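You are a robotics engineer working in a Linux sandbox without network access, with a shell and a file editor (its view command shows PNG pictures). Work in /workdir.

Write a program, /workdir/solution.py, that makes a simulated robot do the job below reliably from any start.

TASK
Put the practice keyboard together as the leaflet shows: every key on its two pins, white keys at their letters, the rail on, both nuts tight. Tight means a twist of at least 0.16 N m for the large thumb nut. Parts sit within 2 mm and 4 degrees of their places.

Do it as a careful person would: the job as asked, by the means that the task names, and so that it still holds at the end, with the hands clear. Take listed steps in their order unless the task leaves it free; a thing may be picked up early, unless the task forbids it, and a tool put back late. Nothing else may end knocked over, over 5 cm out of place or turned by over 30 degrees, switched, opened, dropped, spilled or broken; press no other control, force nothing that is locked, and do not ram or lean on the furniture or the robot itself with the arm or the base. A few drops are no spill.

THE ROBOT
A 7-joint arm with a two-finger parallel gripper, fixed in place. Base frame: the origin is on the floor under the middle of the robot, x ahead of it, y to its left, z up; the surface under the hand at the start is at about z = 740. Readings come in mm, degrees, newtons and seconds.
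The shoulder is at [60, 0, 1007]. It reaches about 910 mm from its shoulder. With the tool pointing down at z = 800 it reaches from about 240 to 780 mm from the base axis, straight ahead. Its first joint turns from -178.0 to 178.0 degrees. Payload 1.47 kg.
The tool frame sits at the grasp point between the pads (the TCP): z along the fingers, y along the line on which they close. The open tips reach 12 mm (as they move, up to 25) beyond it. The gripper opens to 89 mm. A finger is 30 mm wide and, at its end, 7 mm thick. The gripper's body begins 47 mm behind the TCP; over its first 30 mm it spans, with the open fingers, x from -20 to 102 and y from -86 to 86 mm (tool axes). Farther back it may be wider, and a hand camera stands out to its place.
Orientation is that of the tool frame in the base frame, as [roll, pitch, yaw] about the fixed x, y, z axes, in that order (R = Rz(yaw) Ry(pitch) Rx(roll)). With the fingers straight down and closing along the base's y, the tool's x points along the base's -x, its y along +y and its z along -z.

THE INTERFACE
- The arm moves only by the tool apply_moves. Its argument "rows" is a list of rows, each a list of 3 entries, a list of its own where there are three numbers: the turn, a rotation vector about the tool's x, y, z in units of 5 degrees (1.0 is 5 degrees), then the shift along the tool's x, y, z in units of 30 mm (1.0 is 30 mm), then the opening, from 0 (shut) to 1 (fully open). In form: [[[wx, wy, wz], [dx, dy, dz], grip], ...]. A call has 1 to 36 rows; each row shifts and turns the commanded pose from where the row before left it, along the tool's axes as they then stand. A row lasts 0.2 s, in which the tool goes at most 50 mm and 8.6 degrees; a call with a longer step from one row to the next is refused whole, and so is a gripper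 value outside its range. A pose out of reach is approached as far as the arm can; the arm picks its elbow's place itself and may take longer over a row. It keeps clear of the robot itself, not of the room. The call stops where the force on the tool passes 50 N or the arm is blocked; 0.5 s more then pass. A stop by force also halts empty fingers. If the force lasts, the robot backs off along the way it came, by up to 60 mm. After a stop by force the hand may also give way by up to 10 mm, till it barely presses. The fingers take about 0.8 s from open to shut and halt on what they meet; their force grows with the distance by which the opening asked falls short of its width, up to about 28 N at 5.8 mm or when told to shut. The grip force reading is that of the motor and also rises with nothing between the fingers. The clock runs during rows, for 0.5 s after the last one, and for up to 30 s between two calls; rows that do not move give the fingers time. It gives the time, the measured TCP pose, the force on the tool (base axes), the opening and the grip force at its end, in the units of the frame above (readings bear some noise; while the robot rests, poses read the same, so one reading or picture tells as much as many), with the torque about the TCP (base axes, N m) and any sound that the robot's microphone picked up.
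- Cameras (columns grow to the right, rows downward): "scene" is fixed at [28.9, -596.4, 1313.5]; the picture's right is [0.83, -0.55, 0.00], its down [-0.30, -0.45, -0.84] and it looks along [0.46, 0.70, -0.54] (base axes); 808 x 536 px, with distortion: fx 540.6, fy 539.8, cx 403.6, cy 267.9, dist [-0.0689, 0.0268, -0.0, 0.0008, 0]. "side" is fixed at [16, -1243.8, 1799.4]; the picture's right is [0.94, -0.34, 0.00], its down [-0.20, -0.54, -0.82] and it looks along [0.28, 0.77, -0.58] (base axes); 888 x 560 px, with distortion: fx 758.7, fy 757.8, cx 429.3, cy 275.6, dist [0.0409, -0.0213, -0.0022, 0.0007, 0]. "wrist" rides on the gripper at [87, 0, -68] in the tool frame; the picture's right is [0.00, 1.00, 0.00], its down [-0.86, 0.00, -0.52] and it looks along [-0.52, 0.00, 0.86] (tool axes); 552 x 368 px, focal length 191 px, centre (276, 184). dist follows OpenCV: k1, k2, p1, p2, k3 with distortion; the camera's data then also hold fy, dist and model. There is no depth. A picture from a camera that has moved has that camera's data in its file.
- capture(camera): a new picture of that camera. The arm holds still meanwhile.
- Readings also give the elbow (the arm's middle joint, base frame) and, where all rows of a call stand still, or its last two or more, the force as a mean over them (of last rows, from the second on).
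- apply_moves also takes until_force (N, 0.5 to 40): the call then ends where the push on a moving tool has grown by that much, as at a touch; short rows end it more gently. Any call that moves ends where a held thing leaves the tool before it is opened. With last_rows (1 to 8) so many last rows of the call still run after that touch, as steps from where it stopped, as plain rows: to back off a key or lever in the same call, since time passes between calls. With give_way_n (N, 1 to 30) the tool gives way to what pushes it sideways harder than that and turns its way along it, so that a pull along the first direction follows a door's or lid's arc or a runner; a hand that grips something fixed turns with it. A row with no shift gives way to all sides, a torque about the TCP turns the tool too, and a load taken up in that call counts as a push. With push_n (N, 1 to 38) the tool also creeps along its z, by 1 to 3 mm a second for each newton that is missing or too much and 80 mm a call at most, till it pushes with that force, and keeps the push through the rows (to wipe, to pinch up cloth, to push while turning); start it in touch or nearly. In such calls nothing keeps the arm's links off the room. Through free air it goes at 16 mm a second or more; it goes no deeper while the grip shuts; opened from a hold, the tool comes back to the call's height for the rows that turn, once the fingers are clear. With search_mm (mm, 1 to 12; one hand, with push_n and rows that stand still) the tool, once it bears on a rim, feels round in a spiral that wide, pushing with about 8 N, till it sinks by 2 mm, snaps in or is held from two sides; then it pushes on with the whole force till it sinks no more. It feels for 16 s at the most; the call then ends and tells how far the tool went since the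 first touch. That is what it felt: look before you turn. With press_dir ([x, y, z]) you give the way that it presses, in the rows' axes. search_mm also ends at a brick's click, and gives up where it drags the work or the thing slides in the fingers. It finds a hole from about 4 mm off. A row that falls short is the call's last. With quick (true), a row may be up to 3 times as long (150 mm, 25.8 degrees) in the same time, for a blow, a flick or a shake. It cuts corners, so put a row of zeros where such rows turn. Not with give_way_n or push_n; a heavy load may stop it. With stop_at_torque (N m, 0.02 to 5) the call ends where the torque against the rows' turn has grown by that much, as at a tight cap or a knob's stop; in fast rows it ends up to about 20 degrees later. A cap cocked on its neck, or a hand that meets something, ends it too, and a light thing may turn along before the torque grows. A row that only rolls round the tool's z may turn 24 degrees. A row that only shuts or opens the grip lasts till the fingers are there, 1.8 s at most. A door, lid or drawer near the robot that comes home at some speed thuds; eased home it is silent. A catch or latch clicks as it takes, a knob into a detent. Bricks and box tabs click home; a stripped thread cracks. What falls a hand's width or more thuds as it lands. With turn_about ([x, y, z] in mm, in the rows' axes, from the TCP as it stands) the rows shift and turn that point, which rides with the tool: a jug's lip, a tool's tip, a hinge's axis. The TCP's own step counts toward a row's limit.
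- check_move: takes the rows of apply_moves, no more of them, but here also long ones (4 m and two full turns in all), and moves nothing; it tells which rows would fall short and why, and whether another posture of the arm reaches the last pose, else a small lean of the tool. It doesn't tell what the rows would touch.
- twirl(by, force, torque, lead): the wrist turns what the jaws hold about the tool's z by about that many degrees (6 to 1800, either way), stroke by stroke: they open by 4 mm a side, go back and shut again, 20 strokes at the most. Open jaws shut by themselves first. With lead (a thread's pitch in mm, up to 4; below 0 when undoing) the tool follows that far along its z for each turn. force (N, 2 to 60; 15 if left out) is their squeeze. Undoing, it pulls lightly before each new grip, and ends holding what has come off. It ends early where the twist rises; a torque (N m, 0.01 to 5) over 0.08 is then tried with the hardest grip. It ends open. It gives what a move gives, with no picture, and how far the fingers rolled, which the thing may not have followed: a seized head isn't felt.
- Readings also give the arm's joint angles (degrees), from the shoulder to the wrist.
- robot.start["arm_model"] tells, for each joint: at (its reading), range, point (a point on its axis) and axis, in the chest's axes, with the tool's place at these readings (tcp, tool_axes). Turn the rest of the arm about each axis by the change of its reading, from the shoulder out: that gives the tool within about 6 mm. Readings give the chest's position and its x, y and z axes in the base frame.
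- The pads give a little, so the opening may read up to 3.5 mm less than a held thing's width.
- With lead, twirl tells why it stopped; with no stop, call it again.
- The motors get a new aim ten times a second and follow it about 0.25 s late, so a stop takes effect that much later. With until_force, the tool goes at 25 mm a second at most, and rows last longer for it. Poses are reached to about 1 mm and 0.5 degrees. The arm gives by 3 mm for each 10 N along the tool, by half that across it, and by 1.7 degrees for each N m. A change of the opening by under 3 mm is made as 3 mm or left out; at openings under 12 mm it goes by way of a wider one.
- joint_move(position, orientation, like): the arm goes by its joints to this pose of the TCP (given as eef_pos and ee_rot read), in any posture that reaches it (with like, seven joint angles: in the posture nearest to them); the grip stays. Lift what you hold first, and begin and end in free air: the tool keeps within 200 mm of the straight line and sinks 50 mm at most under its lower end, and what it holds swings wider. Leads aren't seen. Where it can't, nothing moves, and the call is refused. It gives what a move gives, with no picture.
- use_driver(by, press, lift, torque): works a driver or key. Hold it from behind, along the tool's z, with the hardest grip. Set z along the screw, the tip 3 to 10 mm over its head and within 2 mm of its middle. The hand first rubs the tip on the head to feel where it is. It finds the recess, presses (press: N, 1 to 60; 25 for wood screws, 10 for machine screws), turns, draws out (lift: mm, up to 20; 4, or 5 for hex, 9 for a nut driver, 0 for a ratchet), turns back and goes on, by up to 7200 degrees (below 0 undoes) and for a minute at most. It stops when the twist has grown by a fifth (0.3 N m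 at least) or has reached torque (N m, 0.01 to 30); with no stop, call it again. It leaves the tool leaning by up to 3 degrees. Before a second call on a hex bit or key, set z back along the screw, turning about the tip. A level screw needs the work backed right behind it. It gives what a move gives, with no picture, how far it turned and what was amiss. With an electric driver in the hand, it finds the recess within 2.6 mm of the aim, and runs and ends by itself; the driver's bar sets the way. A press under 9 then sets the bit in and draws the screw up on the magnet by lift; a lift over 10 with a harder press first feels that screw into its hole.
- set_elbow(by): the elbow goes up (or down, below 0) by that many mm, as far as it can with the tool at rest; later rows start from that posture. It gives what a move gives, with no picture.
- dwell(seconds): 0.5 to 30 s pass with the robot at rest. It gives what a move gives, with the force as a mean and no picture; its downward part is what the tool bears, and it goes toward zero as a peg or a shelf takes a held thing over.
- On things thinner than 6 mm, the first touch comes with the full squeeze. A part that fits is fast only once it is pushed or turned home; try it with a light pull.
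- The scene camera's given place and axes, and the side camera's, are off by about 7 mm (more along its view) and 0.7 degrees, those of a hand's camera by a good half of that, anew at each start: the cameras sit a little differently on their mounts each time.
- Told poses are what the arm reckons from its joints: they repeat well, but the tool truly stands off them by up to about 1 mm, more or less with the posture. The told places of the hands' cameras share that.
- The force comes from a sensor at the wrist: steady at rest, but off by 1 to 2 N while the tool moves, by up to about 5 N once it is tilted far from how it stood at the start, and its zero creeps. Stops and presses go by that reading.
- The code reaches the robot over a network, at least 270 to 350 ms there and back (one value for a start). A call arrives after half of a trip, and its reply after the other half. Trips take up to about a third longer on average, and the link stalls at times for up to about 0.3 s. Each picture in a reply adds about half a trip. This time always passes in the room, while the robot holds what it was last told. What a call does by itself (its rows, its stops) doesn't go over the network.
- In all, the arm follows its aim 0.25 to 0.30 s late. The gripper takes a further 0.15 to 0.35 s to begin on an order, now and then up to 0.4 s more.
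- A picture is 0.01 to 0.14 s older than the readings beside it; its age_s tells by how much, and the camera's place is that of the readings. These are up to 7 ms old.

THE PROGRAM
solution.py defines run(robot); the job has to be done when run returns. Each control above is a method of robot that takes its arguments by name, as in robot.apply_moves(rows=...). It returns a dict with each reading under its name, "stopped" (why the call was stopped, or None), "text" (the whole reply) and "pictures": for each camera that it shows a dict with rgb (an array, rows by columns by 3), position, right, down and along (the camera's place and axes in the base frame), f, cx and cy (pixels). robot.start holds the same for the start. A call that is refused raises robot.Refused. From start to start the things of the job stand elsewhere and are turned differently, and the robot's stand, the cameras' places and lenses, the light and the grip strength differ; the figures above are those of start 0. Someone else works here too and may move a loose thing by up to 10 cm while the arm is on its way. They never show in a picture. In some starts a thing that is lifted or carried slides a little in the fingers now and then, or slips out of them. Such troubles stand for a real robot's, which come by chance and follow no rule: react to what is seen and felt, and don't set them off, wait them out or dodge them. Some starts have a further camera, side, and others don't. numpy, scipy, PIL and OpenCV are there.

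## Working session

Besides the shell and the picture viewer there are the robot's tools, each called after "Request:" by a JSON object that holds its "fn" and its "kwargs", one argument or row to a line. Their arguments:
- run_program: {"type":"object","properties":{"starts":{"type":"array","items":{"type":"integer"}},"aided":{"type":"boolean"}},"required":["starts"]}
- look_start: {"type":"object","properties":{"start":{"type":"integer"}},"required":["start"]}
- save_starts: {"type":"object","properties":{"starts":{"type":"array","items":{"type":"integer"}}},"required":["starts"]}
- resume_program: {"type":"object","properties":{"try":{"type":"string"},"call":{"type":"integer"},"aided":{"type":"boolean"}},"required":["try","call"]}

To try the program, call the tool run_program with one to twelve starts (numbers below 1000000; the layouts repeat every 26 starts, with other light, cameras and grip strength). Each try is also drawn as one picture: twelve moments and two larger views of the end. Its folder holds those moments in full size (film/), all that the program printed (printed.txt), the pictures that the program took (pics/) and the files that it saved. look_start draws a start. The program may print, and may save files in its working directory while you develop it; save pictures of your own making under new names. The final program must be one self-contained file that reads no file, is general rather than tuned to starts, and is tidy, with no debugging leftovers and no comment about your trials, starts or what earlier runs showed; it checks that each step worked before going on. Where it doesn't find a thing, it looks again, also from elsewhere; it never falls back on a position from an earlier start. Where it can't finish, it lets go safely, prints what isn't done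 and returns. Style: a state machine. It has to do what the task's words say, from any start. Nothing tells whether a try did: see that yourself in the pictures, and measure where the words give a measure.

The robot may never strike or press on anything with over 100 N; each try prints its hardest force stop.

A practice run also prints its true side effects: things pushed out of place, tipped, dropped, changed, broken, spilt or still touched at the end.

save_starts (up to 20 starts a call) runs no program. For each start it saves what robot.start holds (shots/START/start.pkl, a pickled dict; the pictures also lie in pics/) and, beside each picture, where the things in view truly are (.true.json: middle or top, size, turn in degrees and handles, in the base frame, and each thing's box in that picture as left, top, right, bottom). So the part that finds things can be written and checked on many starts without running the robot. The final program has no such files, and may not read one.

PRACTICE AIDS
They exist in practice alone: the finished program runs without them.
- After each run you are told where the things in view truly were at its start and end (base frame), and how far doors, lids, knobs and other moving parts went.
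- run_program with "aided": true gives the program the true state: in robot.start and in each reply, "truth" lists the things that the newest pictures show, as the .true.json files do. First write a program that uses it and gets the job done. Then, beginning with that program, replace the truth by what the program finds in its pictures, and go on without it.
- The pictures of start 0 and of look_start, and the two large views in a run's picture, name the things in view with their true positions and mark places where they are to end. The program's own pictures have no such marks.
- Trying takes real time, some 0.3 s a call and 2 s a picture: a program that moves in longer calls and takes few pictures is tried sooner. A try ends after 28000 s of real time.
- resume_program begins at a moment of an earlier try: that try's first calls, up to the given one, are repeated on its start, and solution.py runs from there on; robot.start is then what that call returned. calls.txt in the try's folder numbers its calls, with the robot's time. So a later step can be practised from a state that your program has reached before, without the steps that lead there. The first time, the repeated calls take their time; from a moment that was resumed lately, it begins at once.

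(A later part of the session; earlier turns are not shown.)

View /workdir/v/a.png

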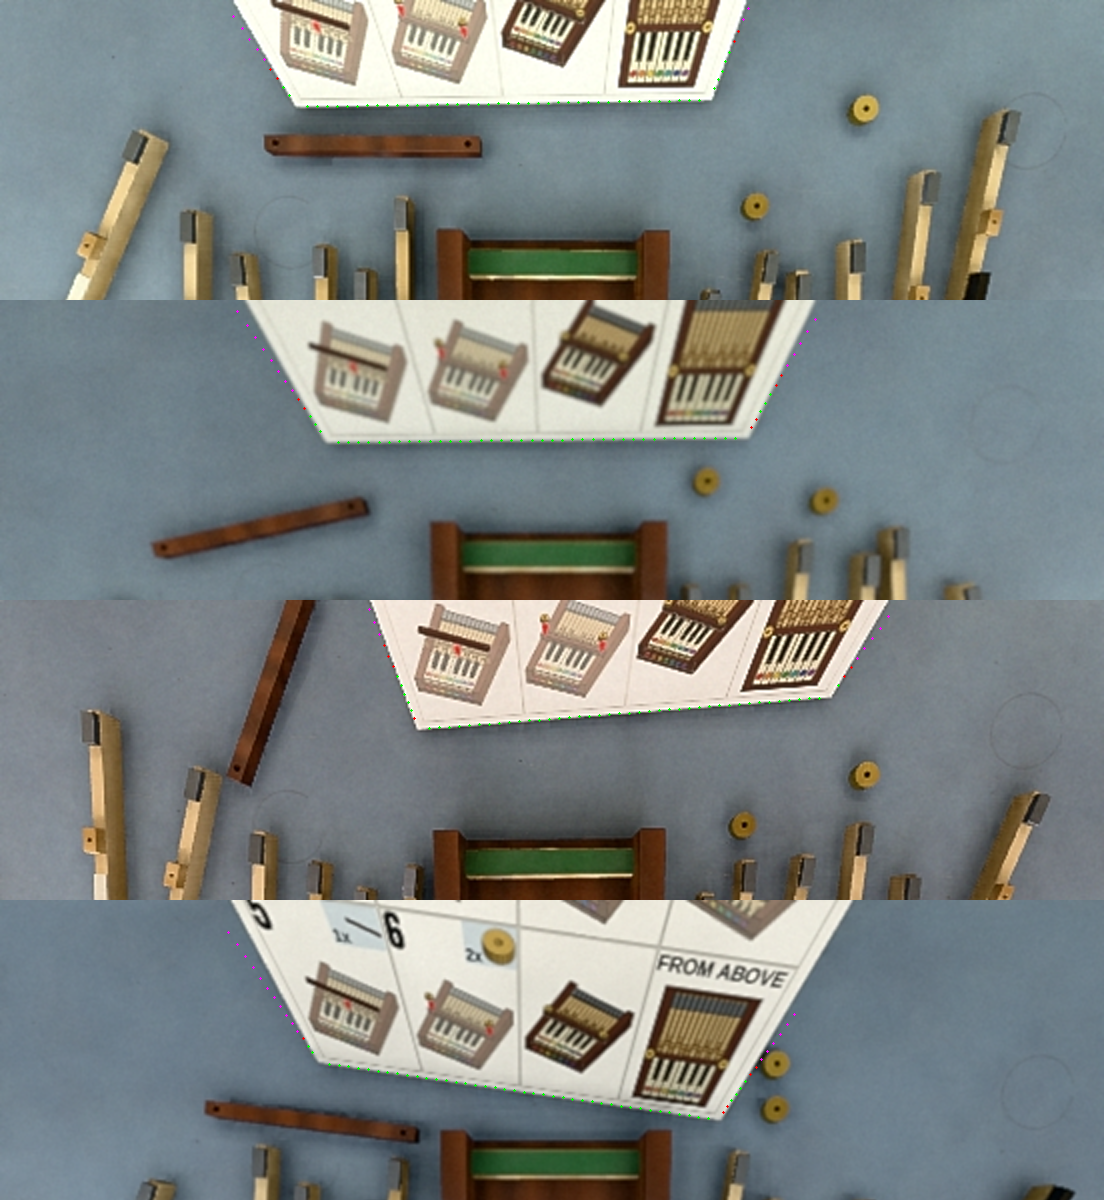

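```bash
cd /workdir/dev; ls; wc -l src/*; cat mk.sh; cat src/a_geometry.py
```

```text
ba.py
base.py
cal.pkl
cams0.pkl
cams_frame.pkl
col.pkl
dbg.py
e1.py
e2.py
ed.py
efit.py
ex1.py
ex2.py
ex3.py
geo.py
kin.py
kp.pkl
lay.py
lib.py
m1.py
m2.py
mk.sh
n1.py
n2.py
n3.py
n_head.py
names.py
pl.py
reg.py
res.py
sheet.py
smoke.py
src
src_011
src_017
story.py
summ.py
t1.py
t10.py
t2.py
t3.py
t4.py
t5.py
t6.py
t7.py
t8.py
t9.py
u1.py
u2.py
u3.py
u4.py
u5.py
u6.py
u7.py
w1.py
w10.py
w2.py
w3.py
w4.py
w5.py
w6.py
w7.py
w8.py
w9.py
x1.py
y1.py
y2.py
y3.py
y4.py
z1.py
z2.py
   91 src/a_geometry.py
  268 src/b_models.py
  345 src/c_view.py
  168 src/d_arm.py
  280 src/e_plan.py
  333 src/f_job.py
 1485 total
#!/bin/bash
cd /workdir/dev; cat src/*.py "$@" > /workdir/solution.py; python -m py_compile /workdir/solution.py && wc -l /workdir/solution.py
"""Puts the practice keyboard together: black keys, white keys, the stop rail and the two thumb nuts.

Everything is found with the wrist camera. Parts are spotted by their colours and then measured by fitting
the edges of a model to the picture. Lengths are in mm and angles in degrees; poses are 4 x 4 matrices.
"""
import math
from collections import Counter
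from dataclasses import dataclass, field, replace
from enum import Enum, auto
from functools import cached_property, lru_cache
from itertools import product

import cv2
import numpy as np
from scipy.spatial.transform import Rotation

# ---------------------------------------------------------------------------------------------- geometry

X, Y, Z = np.eye(3)
TABLE_Z = 740.0
FULL_OPENING, TIP, FINGER_HALF = 88.8, 25.4, 15.0


def pose(position=(0, 0, 0), axes=np.eye(3)):
    result = np.eye(4)
    result[:3, :3], result[:3, 3] = axes, position
    return result


def shift(x=0.0, y=0.0, z=0.0):
    return pose((x, y, z))


def turn(axis, degrees):
    return pose(axes=Rotation.from_rotvec(np.multiply(axis, degrees), degrees=True).as_matrix())


def twist(step):
    """The pose for a shift and a rotation vector, given as six numbers."""
    return pose(step[:3], Rotation.from_rotvec(step[3:], degrees=True).as_matrix())


def between(a, b):
    """The shift and the rotation vector that lead from pose a to pose b, in a's axes."""
    step = inverse(a) @ b
    return np.r_[step[:3, 3], Rotation.from_matrix(step[:3, :3]).as_rotvec(degrees=True)]


def inverse(p):
    return pose(-p[:3, :3].T @ p[:3, 3], p[:3, :3].T)


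def place(p, points):
    return np.asarray(points, float) @ p[:3, :3].T + p[:3, 3]


def heading(p):
    return math.degrees(math.atan2(p[1, 0], p[0, 0]))


def wrap(degrees):
    return (degrees + 180) % 360 - 180


def on_table(x, y, degrees=0.0):
    return shift(x, y, TABLE_Z) @ turn(Z, degrees)


def flat(p):
    """The nearest pose that stands level on the table."""
    return on_table(*p[:2, 3], heading(p))


def raised(p, height):
    return shift(z=height) @ p


def grid(xs, ys, zs):
    return np.array([(x, y, z) for x in np.atleast_1d(xs) for y in np.atleast_1d(ys) for z in np.atleast_1d(zs)], float)


def corners(box):
    return grid(*zip(*box))


DOWN = turn(X, 180)


def tips_at(x, y, z, spin=0.0, pitch=0.0, roll=0.0):
    """A pose of the tool with its fingertips round a point. A pitch above 0 lifts the camera."""
    return shift(x, y, z) @ turn(Z, spin) @ DOWN @ turn(Y, pitch) @ turn(X, roll) @ shift(z=-TIP)
```

```bash
cd /workdir/dev; cat src/b_models.py
```

```text
# ------------------------------------------------------------------------------------------------ models
# In the frame and in a key, x runs from the front to the back, y to the left and z up from the underside.
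# A key's origin lies under its balance hole. The rail lies along its own x.

RED, GREEN, BLUE = np.eye(3)
GREY = np.ones(3) / 3
ALWAYS, FACING, OUTLINE = 0, 1, -1
TABLE, WOOD, SHADE, IVORY, BLACK, LEAD, MAHOGANY, FELT, BRASS = (1 << bit for bit in range(9))
DARK = BLACK | LEAD | SHADE


@dataclass(eq=False)
class Model:
    """edges: rows of point, tangent, outward normal, the colour in which the inside is brighter, and when it shows.
    patches: groups of points, each with the colours expected there; a search starts from the first point.
    boxes: the solid, each box as its lowest and highest corner. turns: the headings that look different."""
    edges: np.ndarray
    patches: list
    boxes: list
    turns: float = 360.0

    @cached_property
    def core(self):
        """Points along the middle of the boxes."""
        return np.vstack([grid(np.arange(low[0], high[0], 8), (low[1] + high[1]) / 2, (low[2] + high[2]) / 2)
                          for low, high in self.boxes])


def line(a, b, outward, colour, count, shows=ALWAYS):
    a, b = np.array(a, float), np.array(b, float)
    points = a + np.outer((np.arange(count) + 0.5) / count, b - a)
    return np.c_[points, np.tile(np.r_[(b - a) / np.linalg.norm(b - a), outward, colour, shows], (count, 1))]


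def ring(centre, radius, colour, count=12, shows=ALWAYS):
    angles = (np.arange(count) + 0.5) * 2 * np.pi / count
    outward = np.c_[np.cos(angles), np.sin(angles), np.zeros(count)]
    return np.c_[centre + radius * outward, np.cross(Z, outward), outward, np.tile(np.r_[colour, shows], (count, 1))]


def sides(front, back, half, z, colour, count, middle=0.0, shows=ALWAYS):
    return np.vstack([line((front, middle + s * half, z), (back, middle + s * half, z), s * Y, colour, count, shows)
                      for s in (1, -1)])


def across(x, half, z, outward, colour, count, middle=0.0, shows=ALWAYS):
    return line((x, middle - half, z), (x, middle + half, z), outward * X, colour, count, shows)


def moved(at, edges):
    points, tangents, normals, looks = np.hsplit(edges, [3, 6, 9])
    return np.c_[place(at, points), tangents @ at[:3, :3].T, normals @ at[:3, :3].T, looks]


@dataclass(frozen=True)
class Seat:
    """Where a key belongs: its balance pin, and its front pin."""
    letter: str
    x: float
    y: float
    front_x: float
    front_y: float


SHARP = "black"
BLACK_SEATS = [Seat(SHARP, 27.5, y, -66.5, y) for y in (61.1, 32.9, -8.39, -35.25, -62.11)]
WHITE_SEATS = [Seat(letter, 11.5, y, -110.5, 70.5 - 23.5 * i)
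               for i, (letter, y) in enumerate(zip("CDEFGAB", (75.2, 47.0, 18.8, 5.04, -21.82, -48.68, -75.54)))]
HEAD_OFFSET = {seat.letter: seat.front_y - seat.y for seat in WHITE_SEATS}
LETTER_HUE = dict(C=(-8, 21), D=(26, 12), E=(54, 15), F=(128, 38), G=(191, 22), A=(230, 16), B=(280, 32))
DISC_X = -123.6
KEY_WIDTH = 12.4
KEY_REST = 27.5
PIN_TOP = 59.0
CHEEK_TOP = 51.0
STUD_X, STUD_Y, STUD_TOP = -11.6, 96.1, 77.0
RAIL_LENGTH, RAIL_WIDTH, RAIL_HEIGHT = 216.0, 15.0, 14.0
NUT_RADIUS, NUT_HEIGHT, NUT_BORE, NUT_LEAD = 12.5, 12.0, 6.0, 1.0
COLLAR_RADIUS, COLLAR_HEIGHT = 7.5, 3.0


def frame_model():
    seats = BLACK_SEATS + WHITE_SEATS
    edges = [ring((s.front_x, s.front_y, 19.06), 6.07, -RED) for s in seats]
    edges += [ring((s.x, s.y, 27.23), 5.05, -GREEN) for s in seats]
    for front, back, z in ((-124.2, -53.1, 17.0), (1.5, 37.1, 25.5)):
        edges += [across(front, 75, z, -1, GREEN, 24), across(back, 75, z, 1, GREEN, 24)]
    edges += [across(135.7, 75, 25.6, 1, GREEN - RED, 24), across(-146.5, 75, 33.2, -1, RED - BLUE, 24, shows=OUTLINE)]
    edges.append(sides(-138, 138, 107.6, CHEEK_TOP, RED - BLUE, 40, shows=OUTLINE))
    for s in (1, -1):
        edges += [across(end * 146.6, 8, CHEEK_TOP, end, RED - BLUE, 6, s * 96, OUTLINE) for end in (1, -1)]
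    row = np.linspace(-60, 60, 7)
    patches = [(grid(122, np.roll(row, 4), 27), FELT), (grid(-89, row, 18), WOOD | IVORY | SHADE),
               (grid((-20, 70), row, 10), MAHOGANY | BLACK),
               (grid(np.linspace(-130, 130, 6), 96, CHEEK_TOP), MAHOGANY),
               (grid(np.linspace(-130, 130, 6), -96, CHEEK_TOP), MAHOGANY)]
    boxes = [((-146, 85, 0), (146, 107, 51)), ((-146, -107, 0), (146, -85, 51)),
             ((-146, -85, 0), (-140, 85, 33)), ((138, -85, 0), (146, 85, 33)), ((-140, -85, 0), (138, 85, 8))]
    boxes += [((STUD_X - 3, y - 3, 51), (STUD_X + 3, y + 3, STUD_TOP)) for y in (STUD_Y, -STUD_Y)]
    return Model(np.vstack(edges), patches, boxes)


def assembly_model(frame, parts):
    """The frame with the parts on it, given as (pose, model) pairs. Keys hide its felt, so it is spotted by its cheeks."""
    edges = [frame.edges] + [moved(at, model.edges) for at, model in parts]
    boxes = frame.boxes + [np.sort(place(at, box), axis=0) for at, model in parts for box in model.boxes]
    length = np.roll(np.linspace(-138, 138, 7), 4)
    patches = [(grid(length, s * 96, CHEEK_TOP), MAHOGANY) for s in (1, -1)]
    patches += [(grid(length, (-135, 135), 30), ~MAHOGANY)]
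    patches += [(grid(s * np.array([162, 170]), (-96, 96), 40), ~MAHOGANY) for s in (1, -1)]
    return Model(np.vstack(edges), patches, boxes)


def key_model(letter):
    half = KEY_WIDTH / 2
    lead, tail = (76.4, 110) if letter == SHARP else (92.5, 126)
    edges = [sides(17, lead - 4, half, 18, RED, 20), sides(-11, 11, half - 0.1, 26.8, RED, 6),
             ring((0, 0, 26.8), 2.0, -RED), across(lead, 4, 18, -1, BLUE - RED, 8, shows=FACING),
             across(lead, 4, 23, -1, BLUE - RED, 8, shows=OUTLINE)]
    boxes = [((-12, -5.5, 0), (12, 5.5, 26)), ((lead + 1, -5, 0), (tail - 4, 5, 22))]
    patches = [(np.vstack([(40, 0, 18), grid(np.linspace(22, lead - 7, 5), (-2.5, 2.5), 18)]), WOOD),
               (grid(lead + np.array([4, 15, 26]), (-1.5, 1.5), 23), LEAD)]
    if letter == SHARP:
        edges += [sides(-46, -17, half, 18, RED, 8), across(-50, 3.5, 18, 1, -RED, 8, shows=FACING),
                  across(-50, 3.5, 31, 1, -RED, 8, shows=OUTLINE)]
        boxes += [((-110, -5.5, 0), (tail, 5.5, 17)), ((-108, -4.5, 0), (-51, 4.5, 30))]
        patches += [(grid((-38, -29, -20), (-2, 2), 18), WOOD),
                    (grid((-54, -64, -75), (-1.5, 1.5), 31), DARK),
                    (grid((-86, -95, -104), (-1.5, 1.5), 31), DARK)]
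    else:
        head = HEAD_OFFSET[letter]
        edges += [sides(-92, -34, half, 19.5, GREEN, 16), across(-32.4, 4, 19.5, 1, BLUE, 8),
                  sides(-143, -97, 11.3, 19.5, GREEN, 12, head), across(-145.5, 9, 19.5, -1, GREEN, 6, head),
                  ring((DISC_X, head, 19.5), 7.8, -1.5 * GREY)]
        boxes += [((-96, -5.5, 0), (tail, 5.5, 17)), ((-144, head - 10.5, 0), (-96, head + 10.5, 18.5))]
        patches += [(grid(np.linspace(-90, -36, 5), (-2.5, 2.5), 19.5), IVORY),
                    (grid((-141, -136, -108, -101), (head - 3, head + 3), 19.5), IVORY)]
    return Model(np.vstack(edges), patches, boxes)


def fallen_key_model(letter, side):
    """A key on its side, with its top toward that side of y and the middle of its stick over x."""
    def along(front, back, height, z, colour, count, shows=ALWAYS):
        y = side * (height - 9)
        return line((front, y, z), (back, y, z), np.sign(y) * Y, colour, count, shows)

    def box(front, back, heights, low=0.0, high=KEY_WIDTH - 0.7):
        return np.sort([(front, side * (heights[0] - 9), low), (back, side * (heights[1] - 9), high)], axis=0)

    top = KEY_WIDTH
    front, lead, tail = (-110, 76.4, 110) if letter == SHARP else (-145, 92.5, 126)
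    edges = [along(-92, tail - 2, 0, top, RED, 30), along(15, lead - 4, 18, top, RED, 14),
             along(-11, 11, 26.8, top, RED, 8), across(tail, 8, top, 1, RED, 8)]
    edges += [across(end * 12, 3, top, end, RED, 6, side * 13.5) for end in (1, -1)]
    boxes = [box(max(front, -110), tail - 1, (0.5, 17.3)), box(-11.5, 11.5, (17, 26))]
    patches = [(np.vstack([(40, 0, top), grid(np.linspace(-85, tail - 8, 8), (-4, 4), top)]), WOOD),
               (grid((-7, 0, 7), side * np.array([12.5, 14.5]), top), WOOD),
               (grid((front - 16, front - 10, tail + 10, tail + 16), (-4, 4), top / 2), ~WOOD)]
    if letter == SHARP:
        edges += [along(-106, -15, 18, top, RED, 16), across(front, 8, top, -1, RED, 8)]
        boxes.append(box(-108, -51, (17, 30), 1.5, top - 1.5))
        patches.append((grid(np.linspace(-100, -58, 4), side * np.array([13, 17]), top - 1.5), DARK))
    else:
        head = top / 2 + 11.3 - side * HEAD_OFFSET[letter]
        edges += [along(-90, -35, 19.5, top, GREEN, 10), along(-143, -98, 0, head, RED, 8),
                  along(-143, -98, 19.5, head, GREEN, 8), across(front, 8, head, -1, RED, 8)]
        boxes.append(box(-144, -97, (0.5, 18.5), head - 22.6, head - 0.7))
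        patches.append((grid(np.linspace(-138, -102, 4), (-4, 4), head), WOOD))
    return Model(np.vstack(edges), patches, boxes)


def rail_model(fallen=False):
    """Where the rail has fallen on its side, its holes look sideways."""
    end, half, top = (RAIL_LENGTH / 2, RAIL_HEIGHT / 2, RAIL_WIDTH) if fallen else (RAIL_LENGTH / 2, RAIL_WIDTH / 2, RAIL_HEIGHT)
    edges = [sides(2 - end, end - 2, half, top, RED - BLUE, 30, shows=OUTLINE)]
    edges.append(sides(2 - end, end - 2, half, 0, RED - BLUE, 15, shows=FACING))
    for s in (1, -1):
        edges += [across(s * end, 6, top, s, RED - BLUE, 5, shows=OUTLINE), across(s * end, 6, 0, s, RED - BLUE, 5, shows=FACING)]
        edges += [] if fallen else [ring((s * STUD_Y, 0, top), 3.5, -2 * RED)]
    patches = [(grid((0, -20, 20, -40, 40), (0, -3, 3), top), MAHOGANY)]
    patches += [(grid(s * np.array([60, 75, 88, 104]), (-3, 3), top), MAHOGANY) for s in (1, -1)]
    patches += [(grid(np.linspace(-95, 95, 8), s * 22, top / 2), TABLE | WOOD | IVORY) for s in (1, -1)]
    patches += [(grid(s * np.array([118, 124]), (-3, 3), top / 2), ~MAHOGANY) for s in (1, -1)]
    return Model(np.vstack(edges), patches, [((1 - end, 0.6 - half, 0.3), (end - 1, half - 0.6, top - 0.6))], 180.0)


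def nut_model(flipped=False):
    """The nut stands on its collar. Where it is flipped, the collar shows on top."""
    top, rim = (0, 0, NUT_HEIGHT), (0, 0, NUT_HEIGHT - COLLAR_HEIGHT * flipped)
    edges = [ring(rim, NUT_RADIUS, RED - BLUE, 28, OUTLINE), ring(rim, NUT_RADIUS, RED, 14, FACING), ring(top, 2.95, -RED, 16)]
    if flipped:
        edges += [ring(top, COLLAR_RADIUS, RED, 14, FACING), ring(rim, COLLAR_RADIUS, -RED, 14, FACING)]
    patches = [(ring(rim, 8, RED)[:, :3], BRASS | WOOD),
               (ring((0, 0, NUT_HEIGHT / 2), 22, RED)[:, :3], ~(BRASS | WOOD | SHADE))]
    return Model(np.vstack(edges), patches, [((-8, -8, 0.5), (8, 8, rim[2] - 0.5))], 1.0)


def nut_on_edge_model():
    """The nut standing on its rim like a wheel, with its collar toward +y."""
    def arc(y, radius, outward):
        edges = moved(shift(0, y, NUT_RADIUS) @ turn(X, 90), ring((0, 0, 0), radius, RED - BLUE, 32, OUTLINE))
        edges[:, 6:9] = outward * Y
        return edges[edges[:, 2] > NUT_RADIUS + 0.4 * radius]

    half = NUT_HEIGHT / 2
    edges = [arc(-half, NUT_RADIUS, -1), arc(half, COLLAR_RADIUS, 1)]
    edges += [across(s * NUT_RADIUS, 3.5, NUT_RADIUS, s, RED - BLUE, 4, -1.5) for s in (1, -1)]
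    patches = [(grid((0, -4, 4, -8, 8), (-1.5, -3.5, 0.5), 22), BRASS | WOOD | SHADE),
               (grid((-10, 0, 10), (-17, 17), NUT_RADIUS), TABLE), (grid((-22, 22), (-4, 0, 4), NUT_RADIUS), TABLE)]
    return Model(np.vstack(edges), patches, [((-8, 0.5 - half, 0.5), (8, half - COLLAR_HEIGHT - 0.5, 21))])


def leaflet_model():
    """The leaflet leans back on its foot. Its origin is the middle of its lower edge."""
    half, row = 211, np.roll(np.linspace(-195, 195, 13), 7)
    patches = [(grid(2, row, 5), IVORY), (grid(-12, row, 0), ~IVORY)]
    for s in (1, -1):
        patches += [(grid(2, s * np.array([190, 197, 204]), 5), IVORY), (grid(0, s * np.array([220, 227, 234]), 0), TABLE)]
    boxes = [((0.36 * z, -half - 6, z), (190, half + 6, z + 30)) for z in range(0, 300, 30)]
    return Model(across(0, half - 5, 0, -1, RED, 40), patches, boxes)


@dataclass(eq=False)
class Posture:
    """A way in which a part can lie on the table. The model shows it so, and stands off a level pose by base.
    Fingers that close across it, at any of the places along it, meet its width.
    turnings: the ways to bring it nearer upright, each as the tool's pose on it, the width that the fingers
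    meet there, and the turn that the tool then makes."""
    model: Model
    width: float
    places: tuple = (0,)
    turnings: list = field(default_factory=list)
    base: np.ndarray = field(default_factory=pose)


def key_postures(letter):
    """A fallen key is taken by the two ends of its button and swung up. A white one rests on its head and its tail."""
    postures = [Posture(key_model(letter), KEY_WIDTH, (0, -30, 30, -60, 60))]
    for side in (1, -1):
        slope = 0.0 if letter == SHARP else (5.1 + side * HEAD_OFFSET[letter]) / 222
        swing_up = tips_at(0, side * 25.3, 4.5 - 60 * slope, side * 90, -10), 24.0, turn(Y, 75)
        postures.append(Posture(fallen_key_model(letter, side), 18.0, (30, -30, 50), [swing_up],
                                shift(z=126 * slope) @ turn(Y, math.degrees(slope))))
    return postures


def rail_postures():
    """A fallen rail is taken by its upper edge and rolled till it tips onto the next face."""
    places = (0, -30, 30, -60, 60)
    rolls = [(tips_at(0, 0, 10.8, spin), RAIL_HEIGHT, turn(X, roll)) for spin in (0, 180) for roll in (55, -55)]
    return [Posture(rail_model(), RAIL_WIDTH, places), Posture(rail_model(fallen=True), RAIL_HEIGHT, places, rolls)]


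def nut_postures():
    """A flipped nut is stood on its rim, and from there it is tipped onto its collar."""
    stand = [(turn(Z, spin) @ tips_at(6.3, 0, 15.4, 0, 63), 2 * NUT_RADIUS, turn(Y, -90)) for spin in range(0, 360, 30)]
    tip = [(tips_at(0, 0, 16, spin), NUT_HEIGHT, turn(X, roll)) for spin, roll in ((0, -42), (180, 42))]
    return [Posture(nut_model(), 2 * NUT_RADIUS), Posture(nut_model(flipped=True), 2 * NUT_RADIUS, turnings=stand),
            Posture(nut_on_edge_model(), NUT_HEIGHT, turnings=tip)]


FRAME, LEAFLET = frame_model(), leaflet_model()
RAIL, NUT = "rail", "nut"
UPRIGHT, ON_EDGE = 0, 2
POSTURES = {RAIL: rail_postures(), NUT: nut_postures(), **{letter: key_postures(letter) for letter in [SHARP, *HEAD_OFFSET]}}
MODELS = {name: postures[UPRIGHT].model for name, postures in POSTURES.items()}
```

```bash
cd /workdir/dev; cat src/c_view.py
```

```text
# ------------------------------------------------------------------------------------------------ vision

NOMINAL_MOUNT = shift(86.54, 0, -67.8) @ turn(Y, -31.136) @ turn(Z, 90)


def hand_boxes(opening):
    """The fingers, their links and the gripper's body, in the tool's axes."""
    inner, tip = opening / 2, 25.5 - 13 * max(0.0, (opening - 30) / 59) ** 2
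    right = [((-14, inner + 0.5, tip - 45), (14, inner + 8, tip)), ((-11, inner + 2, tip - 45), (11, inner + 15, tip - 10)),
             ((-14, inner + 3, tip - 60), (14, inner + 21, tip - 36)), ((-14, inner + 3, -60), (14, inner + 32, tip - 55)),
             ((-14, inner + 3, -70), (14, inner + 60, tip - 70))]
    left = [((x0, -y1, z0), (x1, -y0, z1)) for (x0, y0, z0), (x1, y1, z1) in right]
    return right + left + [((-40, -55, -80), (38, 55, -50))]


class View:
    """A picture of the wrist camera, with the pose of the tool and the camera's place on it."""

    def __init__(self, picture, tool, opening, mount):
        self.rgb = picture["rgb"].astype(np.float32)
        self.focal, self.centre = picture["f"], np.array([picture["cx"], picture["cy"]]) - 0.5
        self.tool, self.opening, self.chances = tool, opening, {}
        self.remount(mount)

    def remount(self, mount):
        self.camera = self.tool @ mount
        self.eye = self.camera[:3, 3]
        self.clear = np.zeros(self.rgb.shape[:2], bool)
        self.clear[3:-3, 3:-3] = True
        self.clear &= ~self.silhouette((self.tool, box) for box in hand_boxes(self.opening))

    @cached_property
    def colours(self):
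        """For each pixel, the kinds of surface that it may show. The table, which is the bluest thing, sets the scale."""
        sample = self.rgb[self.clear & (self.rgb.sum(2) > 150)][::7] + 1
        blueness = np.log(sample[:, 2] / sample[:, 0])
        table = np.median(sample[np.abs(blueness - np.percentile(blueness, 95) + 0.06) < 0.1], axis=0)
        red, light, blue = np.log((self.rgb + 4) / (table + 3)).transpose(2, 0, 1)
        red, blue = red - light, blue - light
        kinds = {TABLE: (abs(red + 0.04) < 0.1) & (blue > -0.09) & (abs(light + 0.3) < 0.7),
                 WOOD: (abs(red - 0.27) < 0.14) & (abs(blue + 0.46) < 0.23) & (light > -0.2),
                 SHADE: (abs(red - 0.3) < 0.16) & (blue < -1.3 * red) & (light <= 0.1),
                 IVORY: (abs(red - 0.11) < 0.1) & (blue > -0.26) & (light > 0.3),
                 BLACK: light < -1.0,
                 LEAD: (abs(red - 0.15) < 0.1) & (blue > -0.3) & (light < 0.25),
                 MAHOGANY: (red > 0.25) & (blue > -1.7 * red) & (light < 0),
                 FELT: (red < -0.22) & (blue < -0.3),
                 BRASS: (abs(red - 0.32) < 0.12) & (blue < -0.65) & (light > -0.5)}
        return sum(mask * kind for kind, mask in kinds.items()).astype(np.int16)

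    def chance(self, kinds):
        """For each pixel: 1 where it shows one of these kinds of surface, 0 where not, and a half where it is hidden."""
        if kinds not in self.chances:
            self.chances[kinds] = np.where(self.clear, (self.colours & kinds) != 0, 0.5).astype(np.float32)
        return self.chances[kinds]

    @cached_property
    def table(self):
        """The pixels within the table's outline."""
        blue = cv2.morphologyEx((self.chance(TABLE) == 1).astype(np.uint8), cv2.MORPH_OPEN, np.ones((7, 7)))
        _, labels, stats, _ = cv2.connectedComponentsWithStats(blue)
        wide = np.argwhere((stats[labels, cv2.CC_STAT_AREA] > 1000) & (blue > 0))[:, ::-1].astype(np.int32)
        return cv2.fillConvexPoly(np.zeros_like(blue), cv2.convexHull(wide), 1) > 0 if len(wide) else blue > 0

    def is_near(self, points):
        """Which points are seen steeply enough to tell much about them."""
        return np.linalg.norm(points[:, :2] - self.eye[:2], axis=1) < 1.7 * (self.eye[2] - points[:, 2])

    def project(self, points):
        local = (points - self.eye) @ self.camera[:3, :3]
        return self.focal * local[..., :2] / np.maximum(local[..., 2:], 1.0) + self.centre

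    def on_level(self, pixels, z):
        """The points at height z that show at these pixels."""
        rays = np.c_[(pixels - self.centre) / self.focal, np.ones(len(pixels))] @ self.camera[:3, :3].T
        return self.eye + rays * ((z - self.eye[2]) / np.minimum(rays[:, 2], -1e-3))[:, None]

    def silhouette(self, boxes):
        """The pixels that these boxes cover, each given with its pose."""
        mask = np.zeros(self.rgb.shape[:2], np.uint8)
        for at, box in boxes:
            cv2.fillConvexPoly(mask, cv2.convexHull(self.project(place(at, corners(box))).round().astype(np.int32)), 1)
        return mask > 0

    def beside(self, solids):
        """The pixels that neither the hand nor these (pose, model) pairs cover."""
        return self.clear & ~self.silhouette((at, box) for at, model in solids for box in model.boxes)

    def lookup(self, image, points):
        """The values of an image that has the picture's size, where these points show."""
        pixels = self.project(points).round().astype(int)
        return image[np.clip(pixels[..., 1], 0, image.shape[0] - 1), np.clip(pixels[..., 0], 0, image.shape[1] - 1)]

    def sees(self, points, solids=()):
        """Which points are in the picture, and hidden neither by the hand nor by the (pose, model) pairs given."""
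        seen = self.lookup(self.clear, points)
        for at, model in solids:
            local = place(inverse(at), points)
            rays = place(inverse(at), self.eye) - local
            rays[np.abs(rays) < 1e-9] = 1e-9
            for low, high in model.boxes:
                a, b = (low - local) / rays, (high - local) / rays
                enter, leave = np.minimum(a, b).max(1), np.maximum(a, b).min(1)
                seen &= (leave <= np.maximum(enter, 0)) | (enter >= 1)
        return seen

    def find_edges(self, at, edges, reach, solids):
        """Looks for the edges across their expected places. Gives which are in view, which were found, where, and
        their normals in the picture."""
        points = place(at, edges[:, :3])
        tangent, outward = edges[:, 3:6] @ at[:3, :3].T, edges[:, 6:9] @ at[:3, :3].T
        facing = np.sign(((self.eye - points) * outward).sum(1))
        seen = self.sees(points, solids) & (edges[:, 12] * facing >= 0)
        pixels = self.project(points)
        along = self.project(points + 0.1 * tangent) - pixels
        along /= np.linalg.norm(along, axis=1, keepdims=True) + 1e-12
        normal = np.c_[-along[:, 1], along[:, 0]]
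        normal *= np.sign(((self.project(points + 0.1 * outward) - pixels) * normal).sum(1, keepdims=True))
        steps = np.arange(-reach - 1.5, reach + 1.51, 0.25)
        probes = (pixels[:, None, None] + steps[:, None, None] * normal[:, None, None]
                  + np.array([[-1.0], [0.0], [1.0]]) * along[:, None, None]).reshape(len(edges), -1, 2).astype(np.float32)
        colours = cv2.remap(self.rgb, probes, None, cv2.INTER_LINEAR).reshape(len(edges), len(steps), 3, 3).mean(2)
        profile = (colours * edges[:, None, 9:12]).sum(2)
        drop, steps = (profile[:, :-6] + profile[:, 1:-5] - profile[:, 5:-1] - profile[:, 6:]) / 2, steps[3:-3]
        best = np.argmax((drop * np.exp(-0.35 * (steps / reach) ** 2))[:, 1:-1], axis=1) + 1
        before, peak, after = (drop[np.arange(len(edges)), best + i] for i in (-1, 0, 1))
        offset = steps[best] + np.clip((before - after) / np.minimum(before - 2 * peak + after, -1e-6), -2, 2) / 8
        found = seen & (peak > 7) & (np.abs(offset) < reach)
        return seen, found, pixels + offset[:, None] * normal, normal


@dataclass
class Fit:
    """match is the share of the edges in view that lie where they should; lengthwise is that share among those that
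    tell the model's place along its x."""
    at: np.ndarray
    mount: np.ndarray
    match: float
    lengthwise: float
    count: int


def fit(views, model, at, spread, reaches=(4, 2.5, 1.5), solids=(), mount=None, mount_spread=(0,) * 6):
    """Moves a model from its expected pose till its edges lie on those in the views. spread tells how far it may
    be off along and about its own axes; the same goes for the camera's mount, if that is to be found as well."""
    spread = np.maximum(np.r_[spread, mount_spread], 1e-4)
    moved = np.zeros(12)
    for reach in reaches:
        now = at @ twist(moved[:6])
        found = [view.find_edges(now, model.edges, reach, [(now, model), *solids]) for view in views]
        for _ in range(4):
            slopes, errors = [], []
            for view, (_, ok, target, normal) in zip(views, found):
                relative = inverse(view.camera) @ at @ twist(moved[:6])
                points, normal = model.edges[ok, :3], normal[ok]
                local = place(relative, points)
                ray = local[:, :2] / local[:, 2:]
                errors.append(((view.focal * ray + view.centre - target[ok]) * normal).sum(1))
                slope = np.c_[normal, -(normal * ray).sum(1)] * view.focal / local[:, 2:]
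                own = slope @ relative[:3, :3]
                slopes.append(np.c_[own, np.radians(np.cross(points, own)), -slope, -np.radians(np.cross(local, slope))])
            slopes, errors = np.vstack(slopes), np.concatenate(errors)
            weights = 1 / (1 + (3 * errors / reach) ** 2) / 0.6 ** 2
            moved -= np.linalg.solve(slopes.T @ (slopes * weights[:, None]) + np.diag(spread ** -2),
                                     slopes.T @ (weights * errors) + moved / spread ** 2)
            if mount is not None:
                for view in views:
                    view.remount(mount @ twist(moved[6:]))
    seen, good = (np.concatenate([result[i] for result in found]) for i in (0, 1))
    good[good] = np.abs(errors) < 0.8
    ends = seen & np.tile(np.abs(model.edges[:, 6]) > 0.7, len(views))
    return Fit(at @ twist(moved[:6]), None if mount is None else mount @ twist(moved[6:]),
               good.sum() / max(seen.sum(), 1), good[ends].sum() / max(ends.sum(), 1), good.sum())


def colour_score(view, model, poses):
    """How well the colours fit the model at each of these poses, from 0 to 1."""
    shares = [view.lookup(view.chance(kinds), points @ poses[:, :3, :3].transpose(0, 2, 1) + poses[:, None, :3, 3]).mean(1)
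              for points, kinds in model.patches]
    return (np.mean(shares, axis=0) + np.min(shares, axis=0)) / 2


def search(view, model, base=on_table(0, 0), least=0.66, most=14, headings=None, where=True):
    """The poses at which the model may lie in the view, best first. base gives its height and tilt, where the pixels to try."""
    anchor = place(base, model.patches[0][0][0])
    seeds = view.on_level(np.argwhere((view.chance(model.patches[0][1]) == 1) & where)[:, ::-1], anchor[2])
    seeds = np.unique((seeds[view.is_near(seeds)] * (1, 1, 0) / 3).round(), axis=0) * 3
    found = []
    for angle in np.arange(*(headings or (0, model.turns)), 2.5):
        turned, spots = turn(Z, angle) @ shift(-anchor[0], -anchor[1]) @ base, seeds
        for points, kinds in model.patches[::-1]:
            probes = place(turned, points[len(points) // 4::len(points) // 2])
            spots = spots[view.lookup(view.chance(kinds), probes + spots[:, None]).any(1)]
        found.append(np.tile(turned, (len(spots), 1, 1)))
        found[-1][:, :3, 3] += spots
    poses = np.concatenate(found)
    scores = colour_score(view, model, poses)
    best = []
    while len(best) < most and len(scores) and scores.max() >= least:
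        top = poses[scores.argmax()]
        offsets = np.abs((poses[:, :3, 3] - top[:3, 3]) @ top[:3, :3])
        alike = (offsets < (24, 14, 14)).all(1) & (poses[:, :3, 0] @ top[:3, 0] > 0.95)
        ties = poses[alike & (scores > scores.max() - 0.03)]
        best.append(pose(ties[:, :3, 3].mean(0), Rotation.from_matrix(ties[:, :3, :3]).mean().as_matrix()))
        poses, scores = poses[~alike], scores[~alike]
    return best


def find_frame(view, model, headings=None, solids=()):
    """The frame's pose in a view, or None."""
    fits = []
    for at, x in product(search(view, model, most=3, headings=headings), (0, -18, 18, -36, 36)):
        rough = fit([view], model, at @ shift(x), (10, 8, 3, 0.3, 0.3, 4), (9, 5), solids)
        fits.append(fit([view], model, rough.at, (4, 4, 3, 0.3, 0.3, 1), (5, 3, 1.5), solids))
    best = max(fits, key=lambda found: found.match, default=None)
    return flat(best.at) if best and best.match > 0.6 else None


def find_leaflet(view):
    fits = [fit([view], LEAFLET, at, (6, 0, 0, 0, 0, 2), (6, 3, 1.5)) for at in search(view, LEAFLET, most=3, least=0.8)]
    return next((found.at for found in fits if found.match > 0.8 and found.count > 15), None)


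def find_held(view, model, expected):
    """Fits a part that lies between the fingers, where it may have slid or tipped."""
    fits = []
    for x, z, pitch in product((0, -8, 8), (0, -5), (0, -5, 5, -12, 12)):
        start = expected @ shift(x, 0, z) @ turn(Y, pitch)
        fits.append(fit([view], model, start, (4, 0.5, 2, 0.5, 2, 0.5 * (model.turns > 1)), (8, 6, 4, 2.5, 1.5)))
        if min(fits[-1].match, fits[-1].lengthwise) > 0.8:
            return fits[-1]
    return max(fits, key=lambda found: found.match + found.lengthwise - 0.004 * np.abs(between(expected, found.at)).sum())


def find_leaning(view, model, level, solids):
    """Fits a part that may lie partly on something else, near the level pose at which it seems to lie."""
    starts = (level @ shift(z=z) @ turn(Y, pitch) for z, pitch in product((8, 18), (0, -7, 7)))
    fits = [fit([view], model, start, (8, 8, 8, 4, 5, 3), (14, 9, 6, 4, 2.5, 1.5), solids) for start in starts]
    return max(fits, key=lambda found: min(found.match, found.lengthwise))


def letter_misfit(view, at, letter, solids=()):
    """How far the hue of the disc on the key at this pose is from that letter's; 1 is still fine. None if hidden."""
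    head = HEAD_OFFSET[letter]
    disc = place(at, np.vstack([ring((DISC_X, head, 19.5), radius, RED, 16)[:, :3] for radius in (3, 4.5, 6)]))
    ivory = place(at, grid((-110, -106, -102), head + np.array([-4, 0, 4]), 19.5))
    disc, ivory = (view.lookup(view.rgb, points[view.sees(points, solids)]) for points in (disc, ivory))
    if len(disc) < 32 or len(ivory) < 5:
        return None
    tint = disc[np.argsort(disc.min(1))[:len(disc) // 3]].mean(0) / (np.median(ivory, axis=0) + 1)
    hue, saturation, _ = cv2.cvtColor(tint.astype(np.float32)[None, None], cv2.COLOR_RGB2HSV)[0, 0]
    return abs(wrap(hue - LETTER_HUE[letter][0])) / LETTER_HUE[letter][1] + 2 * (saturation < 0.1)


def read_letter(view, at, spread, solids):
    """Tries each white key at about this pose. Gives the letter that fits by its outline and hue, or None, and the fit."""
    fits = {letter: fit([view], MODELS[letter], at, spread, solids=solids) for letter in HEAD_OFFSET}
    order = sorted(fits, key=lambda letter: -fits[letter].match)
    for letter in order:
        misfit = letter_misfit(view, fits[letter].at, letter, solids)
        if misfit is not None and misfit < 1 and fits[letter].match > fits[order[0]].match - 0.04:
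            return letter, fits[letter]
    return None, fits[order[0]]


@dataclass(eq=False)
class Part:
    """A loose part as last seen. A white key whose letter has not been read has no name. lie picks its posture."""
    name: str
    at: np.ndarray
    lie: int = UPRIGHT
    trust: float = 0.0

    @property
    def posture(self):
        return POSTURES[self.name or "D"][self.lie]

    @property
    def model(self):
        return self.posture.model

    @property
    def solid(self):
        return self.at, self.model

    @property
    def play(self):
        """How far it may be off along and about its axes when it is looked at again."""
        return np.array([4, 4, 0, 0, 0, 3 * (self.model.turns > 1)])

    def lookalikes(self):
        """The part as it is thought to lie, and in the postures that look much the same from afar."""
        if self.name not in (RAIL, NUT):
            return [self]
        return [self] + [Part(self.name, self.at @ turn(Z, spin), lie, self.trust) for lie, posture in enumerate(POSTURES[self.name])
                         for spin in np.arange(0, posture.model.turns, 180) if spin or lie != self.lie]

    def footprint(self):
        """Points all over the piece of table that it takes up, with a margin."""
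        low, high = np.min(self.model.boxes, axis=(0, 1)), np.max(self.model.boxes, axis=(0, 1))
        return place(self.at, grid(np.arange(low[0] - 6, high[0] + 8, 3), np.arange(low[1] - 6, high[1] + 8, 3), 0))

    def is_like(self, other):
        return (self.name, self.lie) == (other.name, other.lie) \
            and np.abs(place(self.at, self.model.core).mean(0) - place(other.at, other.model.core).mean(0)).max() < 6

    def overlaps(self, other):
        return (distance_to(other.solid, place(self.at, self.model.core)) < 2).mean() > 0.25


def distance_to(solid, points):
    at, model = solid
    local = place(inverse(at), points)
    return np.min([np.linalg.norm(local - np.clip(local, low, high), axis=1) for low, high in model.boxes], axis=0)


def distinct(parts):
    """Of parts that take up the same room, only the most trusted one is real."""
    kept = []
    for part in sorted(parts, key=lambda p: -p.trust):
        if not any(part.overlaps(other) for other in kept):
            kept.append(part)
    return kept


def find_parts(view, solids, sought):
    """What may be keys, the rail and nuts on the table, beside the (pose, model) pairs given. The sought kind
    of part is also looked for in the postures in which it may have fallen."""
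    kinds = [(name, UPRIGHT) for name in (SHARP, None, RAIL, NUT)]
    kinds += [(sought, lie) for lie in {RAIL: (), NUT: (ON_EDGE,)}.get(sought, (1, 2))]
    parts, where = [], view.table & view.beside(solids)
    for name, lie in kinds:
        posture = POSTURES[name or "D"][lie]
        for at in search(view, posture.model, on_table(0, 0) @ posture.base, where=where):
            part = Part(name, at, lie)
            if name is None:
                part.name, found = read_letter(view, at, part.play, solids)
            else:
                found = fit([view], part.model, at, part.play, solids=solids)
            score = colour_score(view, part.model, found.at[None])[0]
            if score > 0.72 and found.match > 0.45 and view.sees(place(found.at, part.model.core), solids).mean() > 0.4:
                parts.append(Part(part.name, found.at, lie, 2 * score + found.match + 0.3 * bool(part.name)))
    return parts
```

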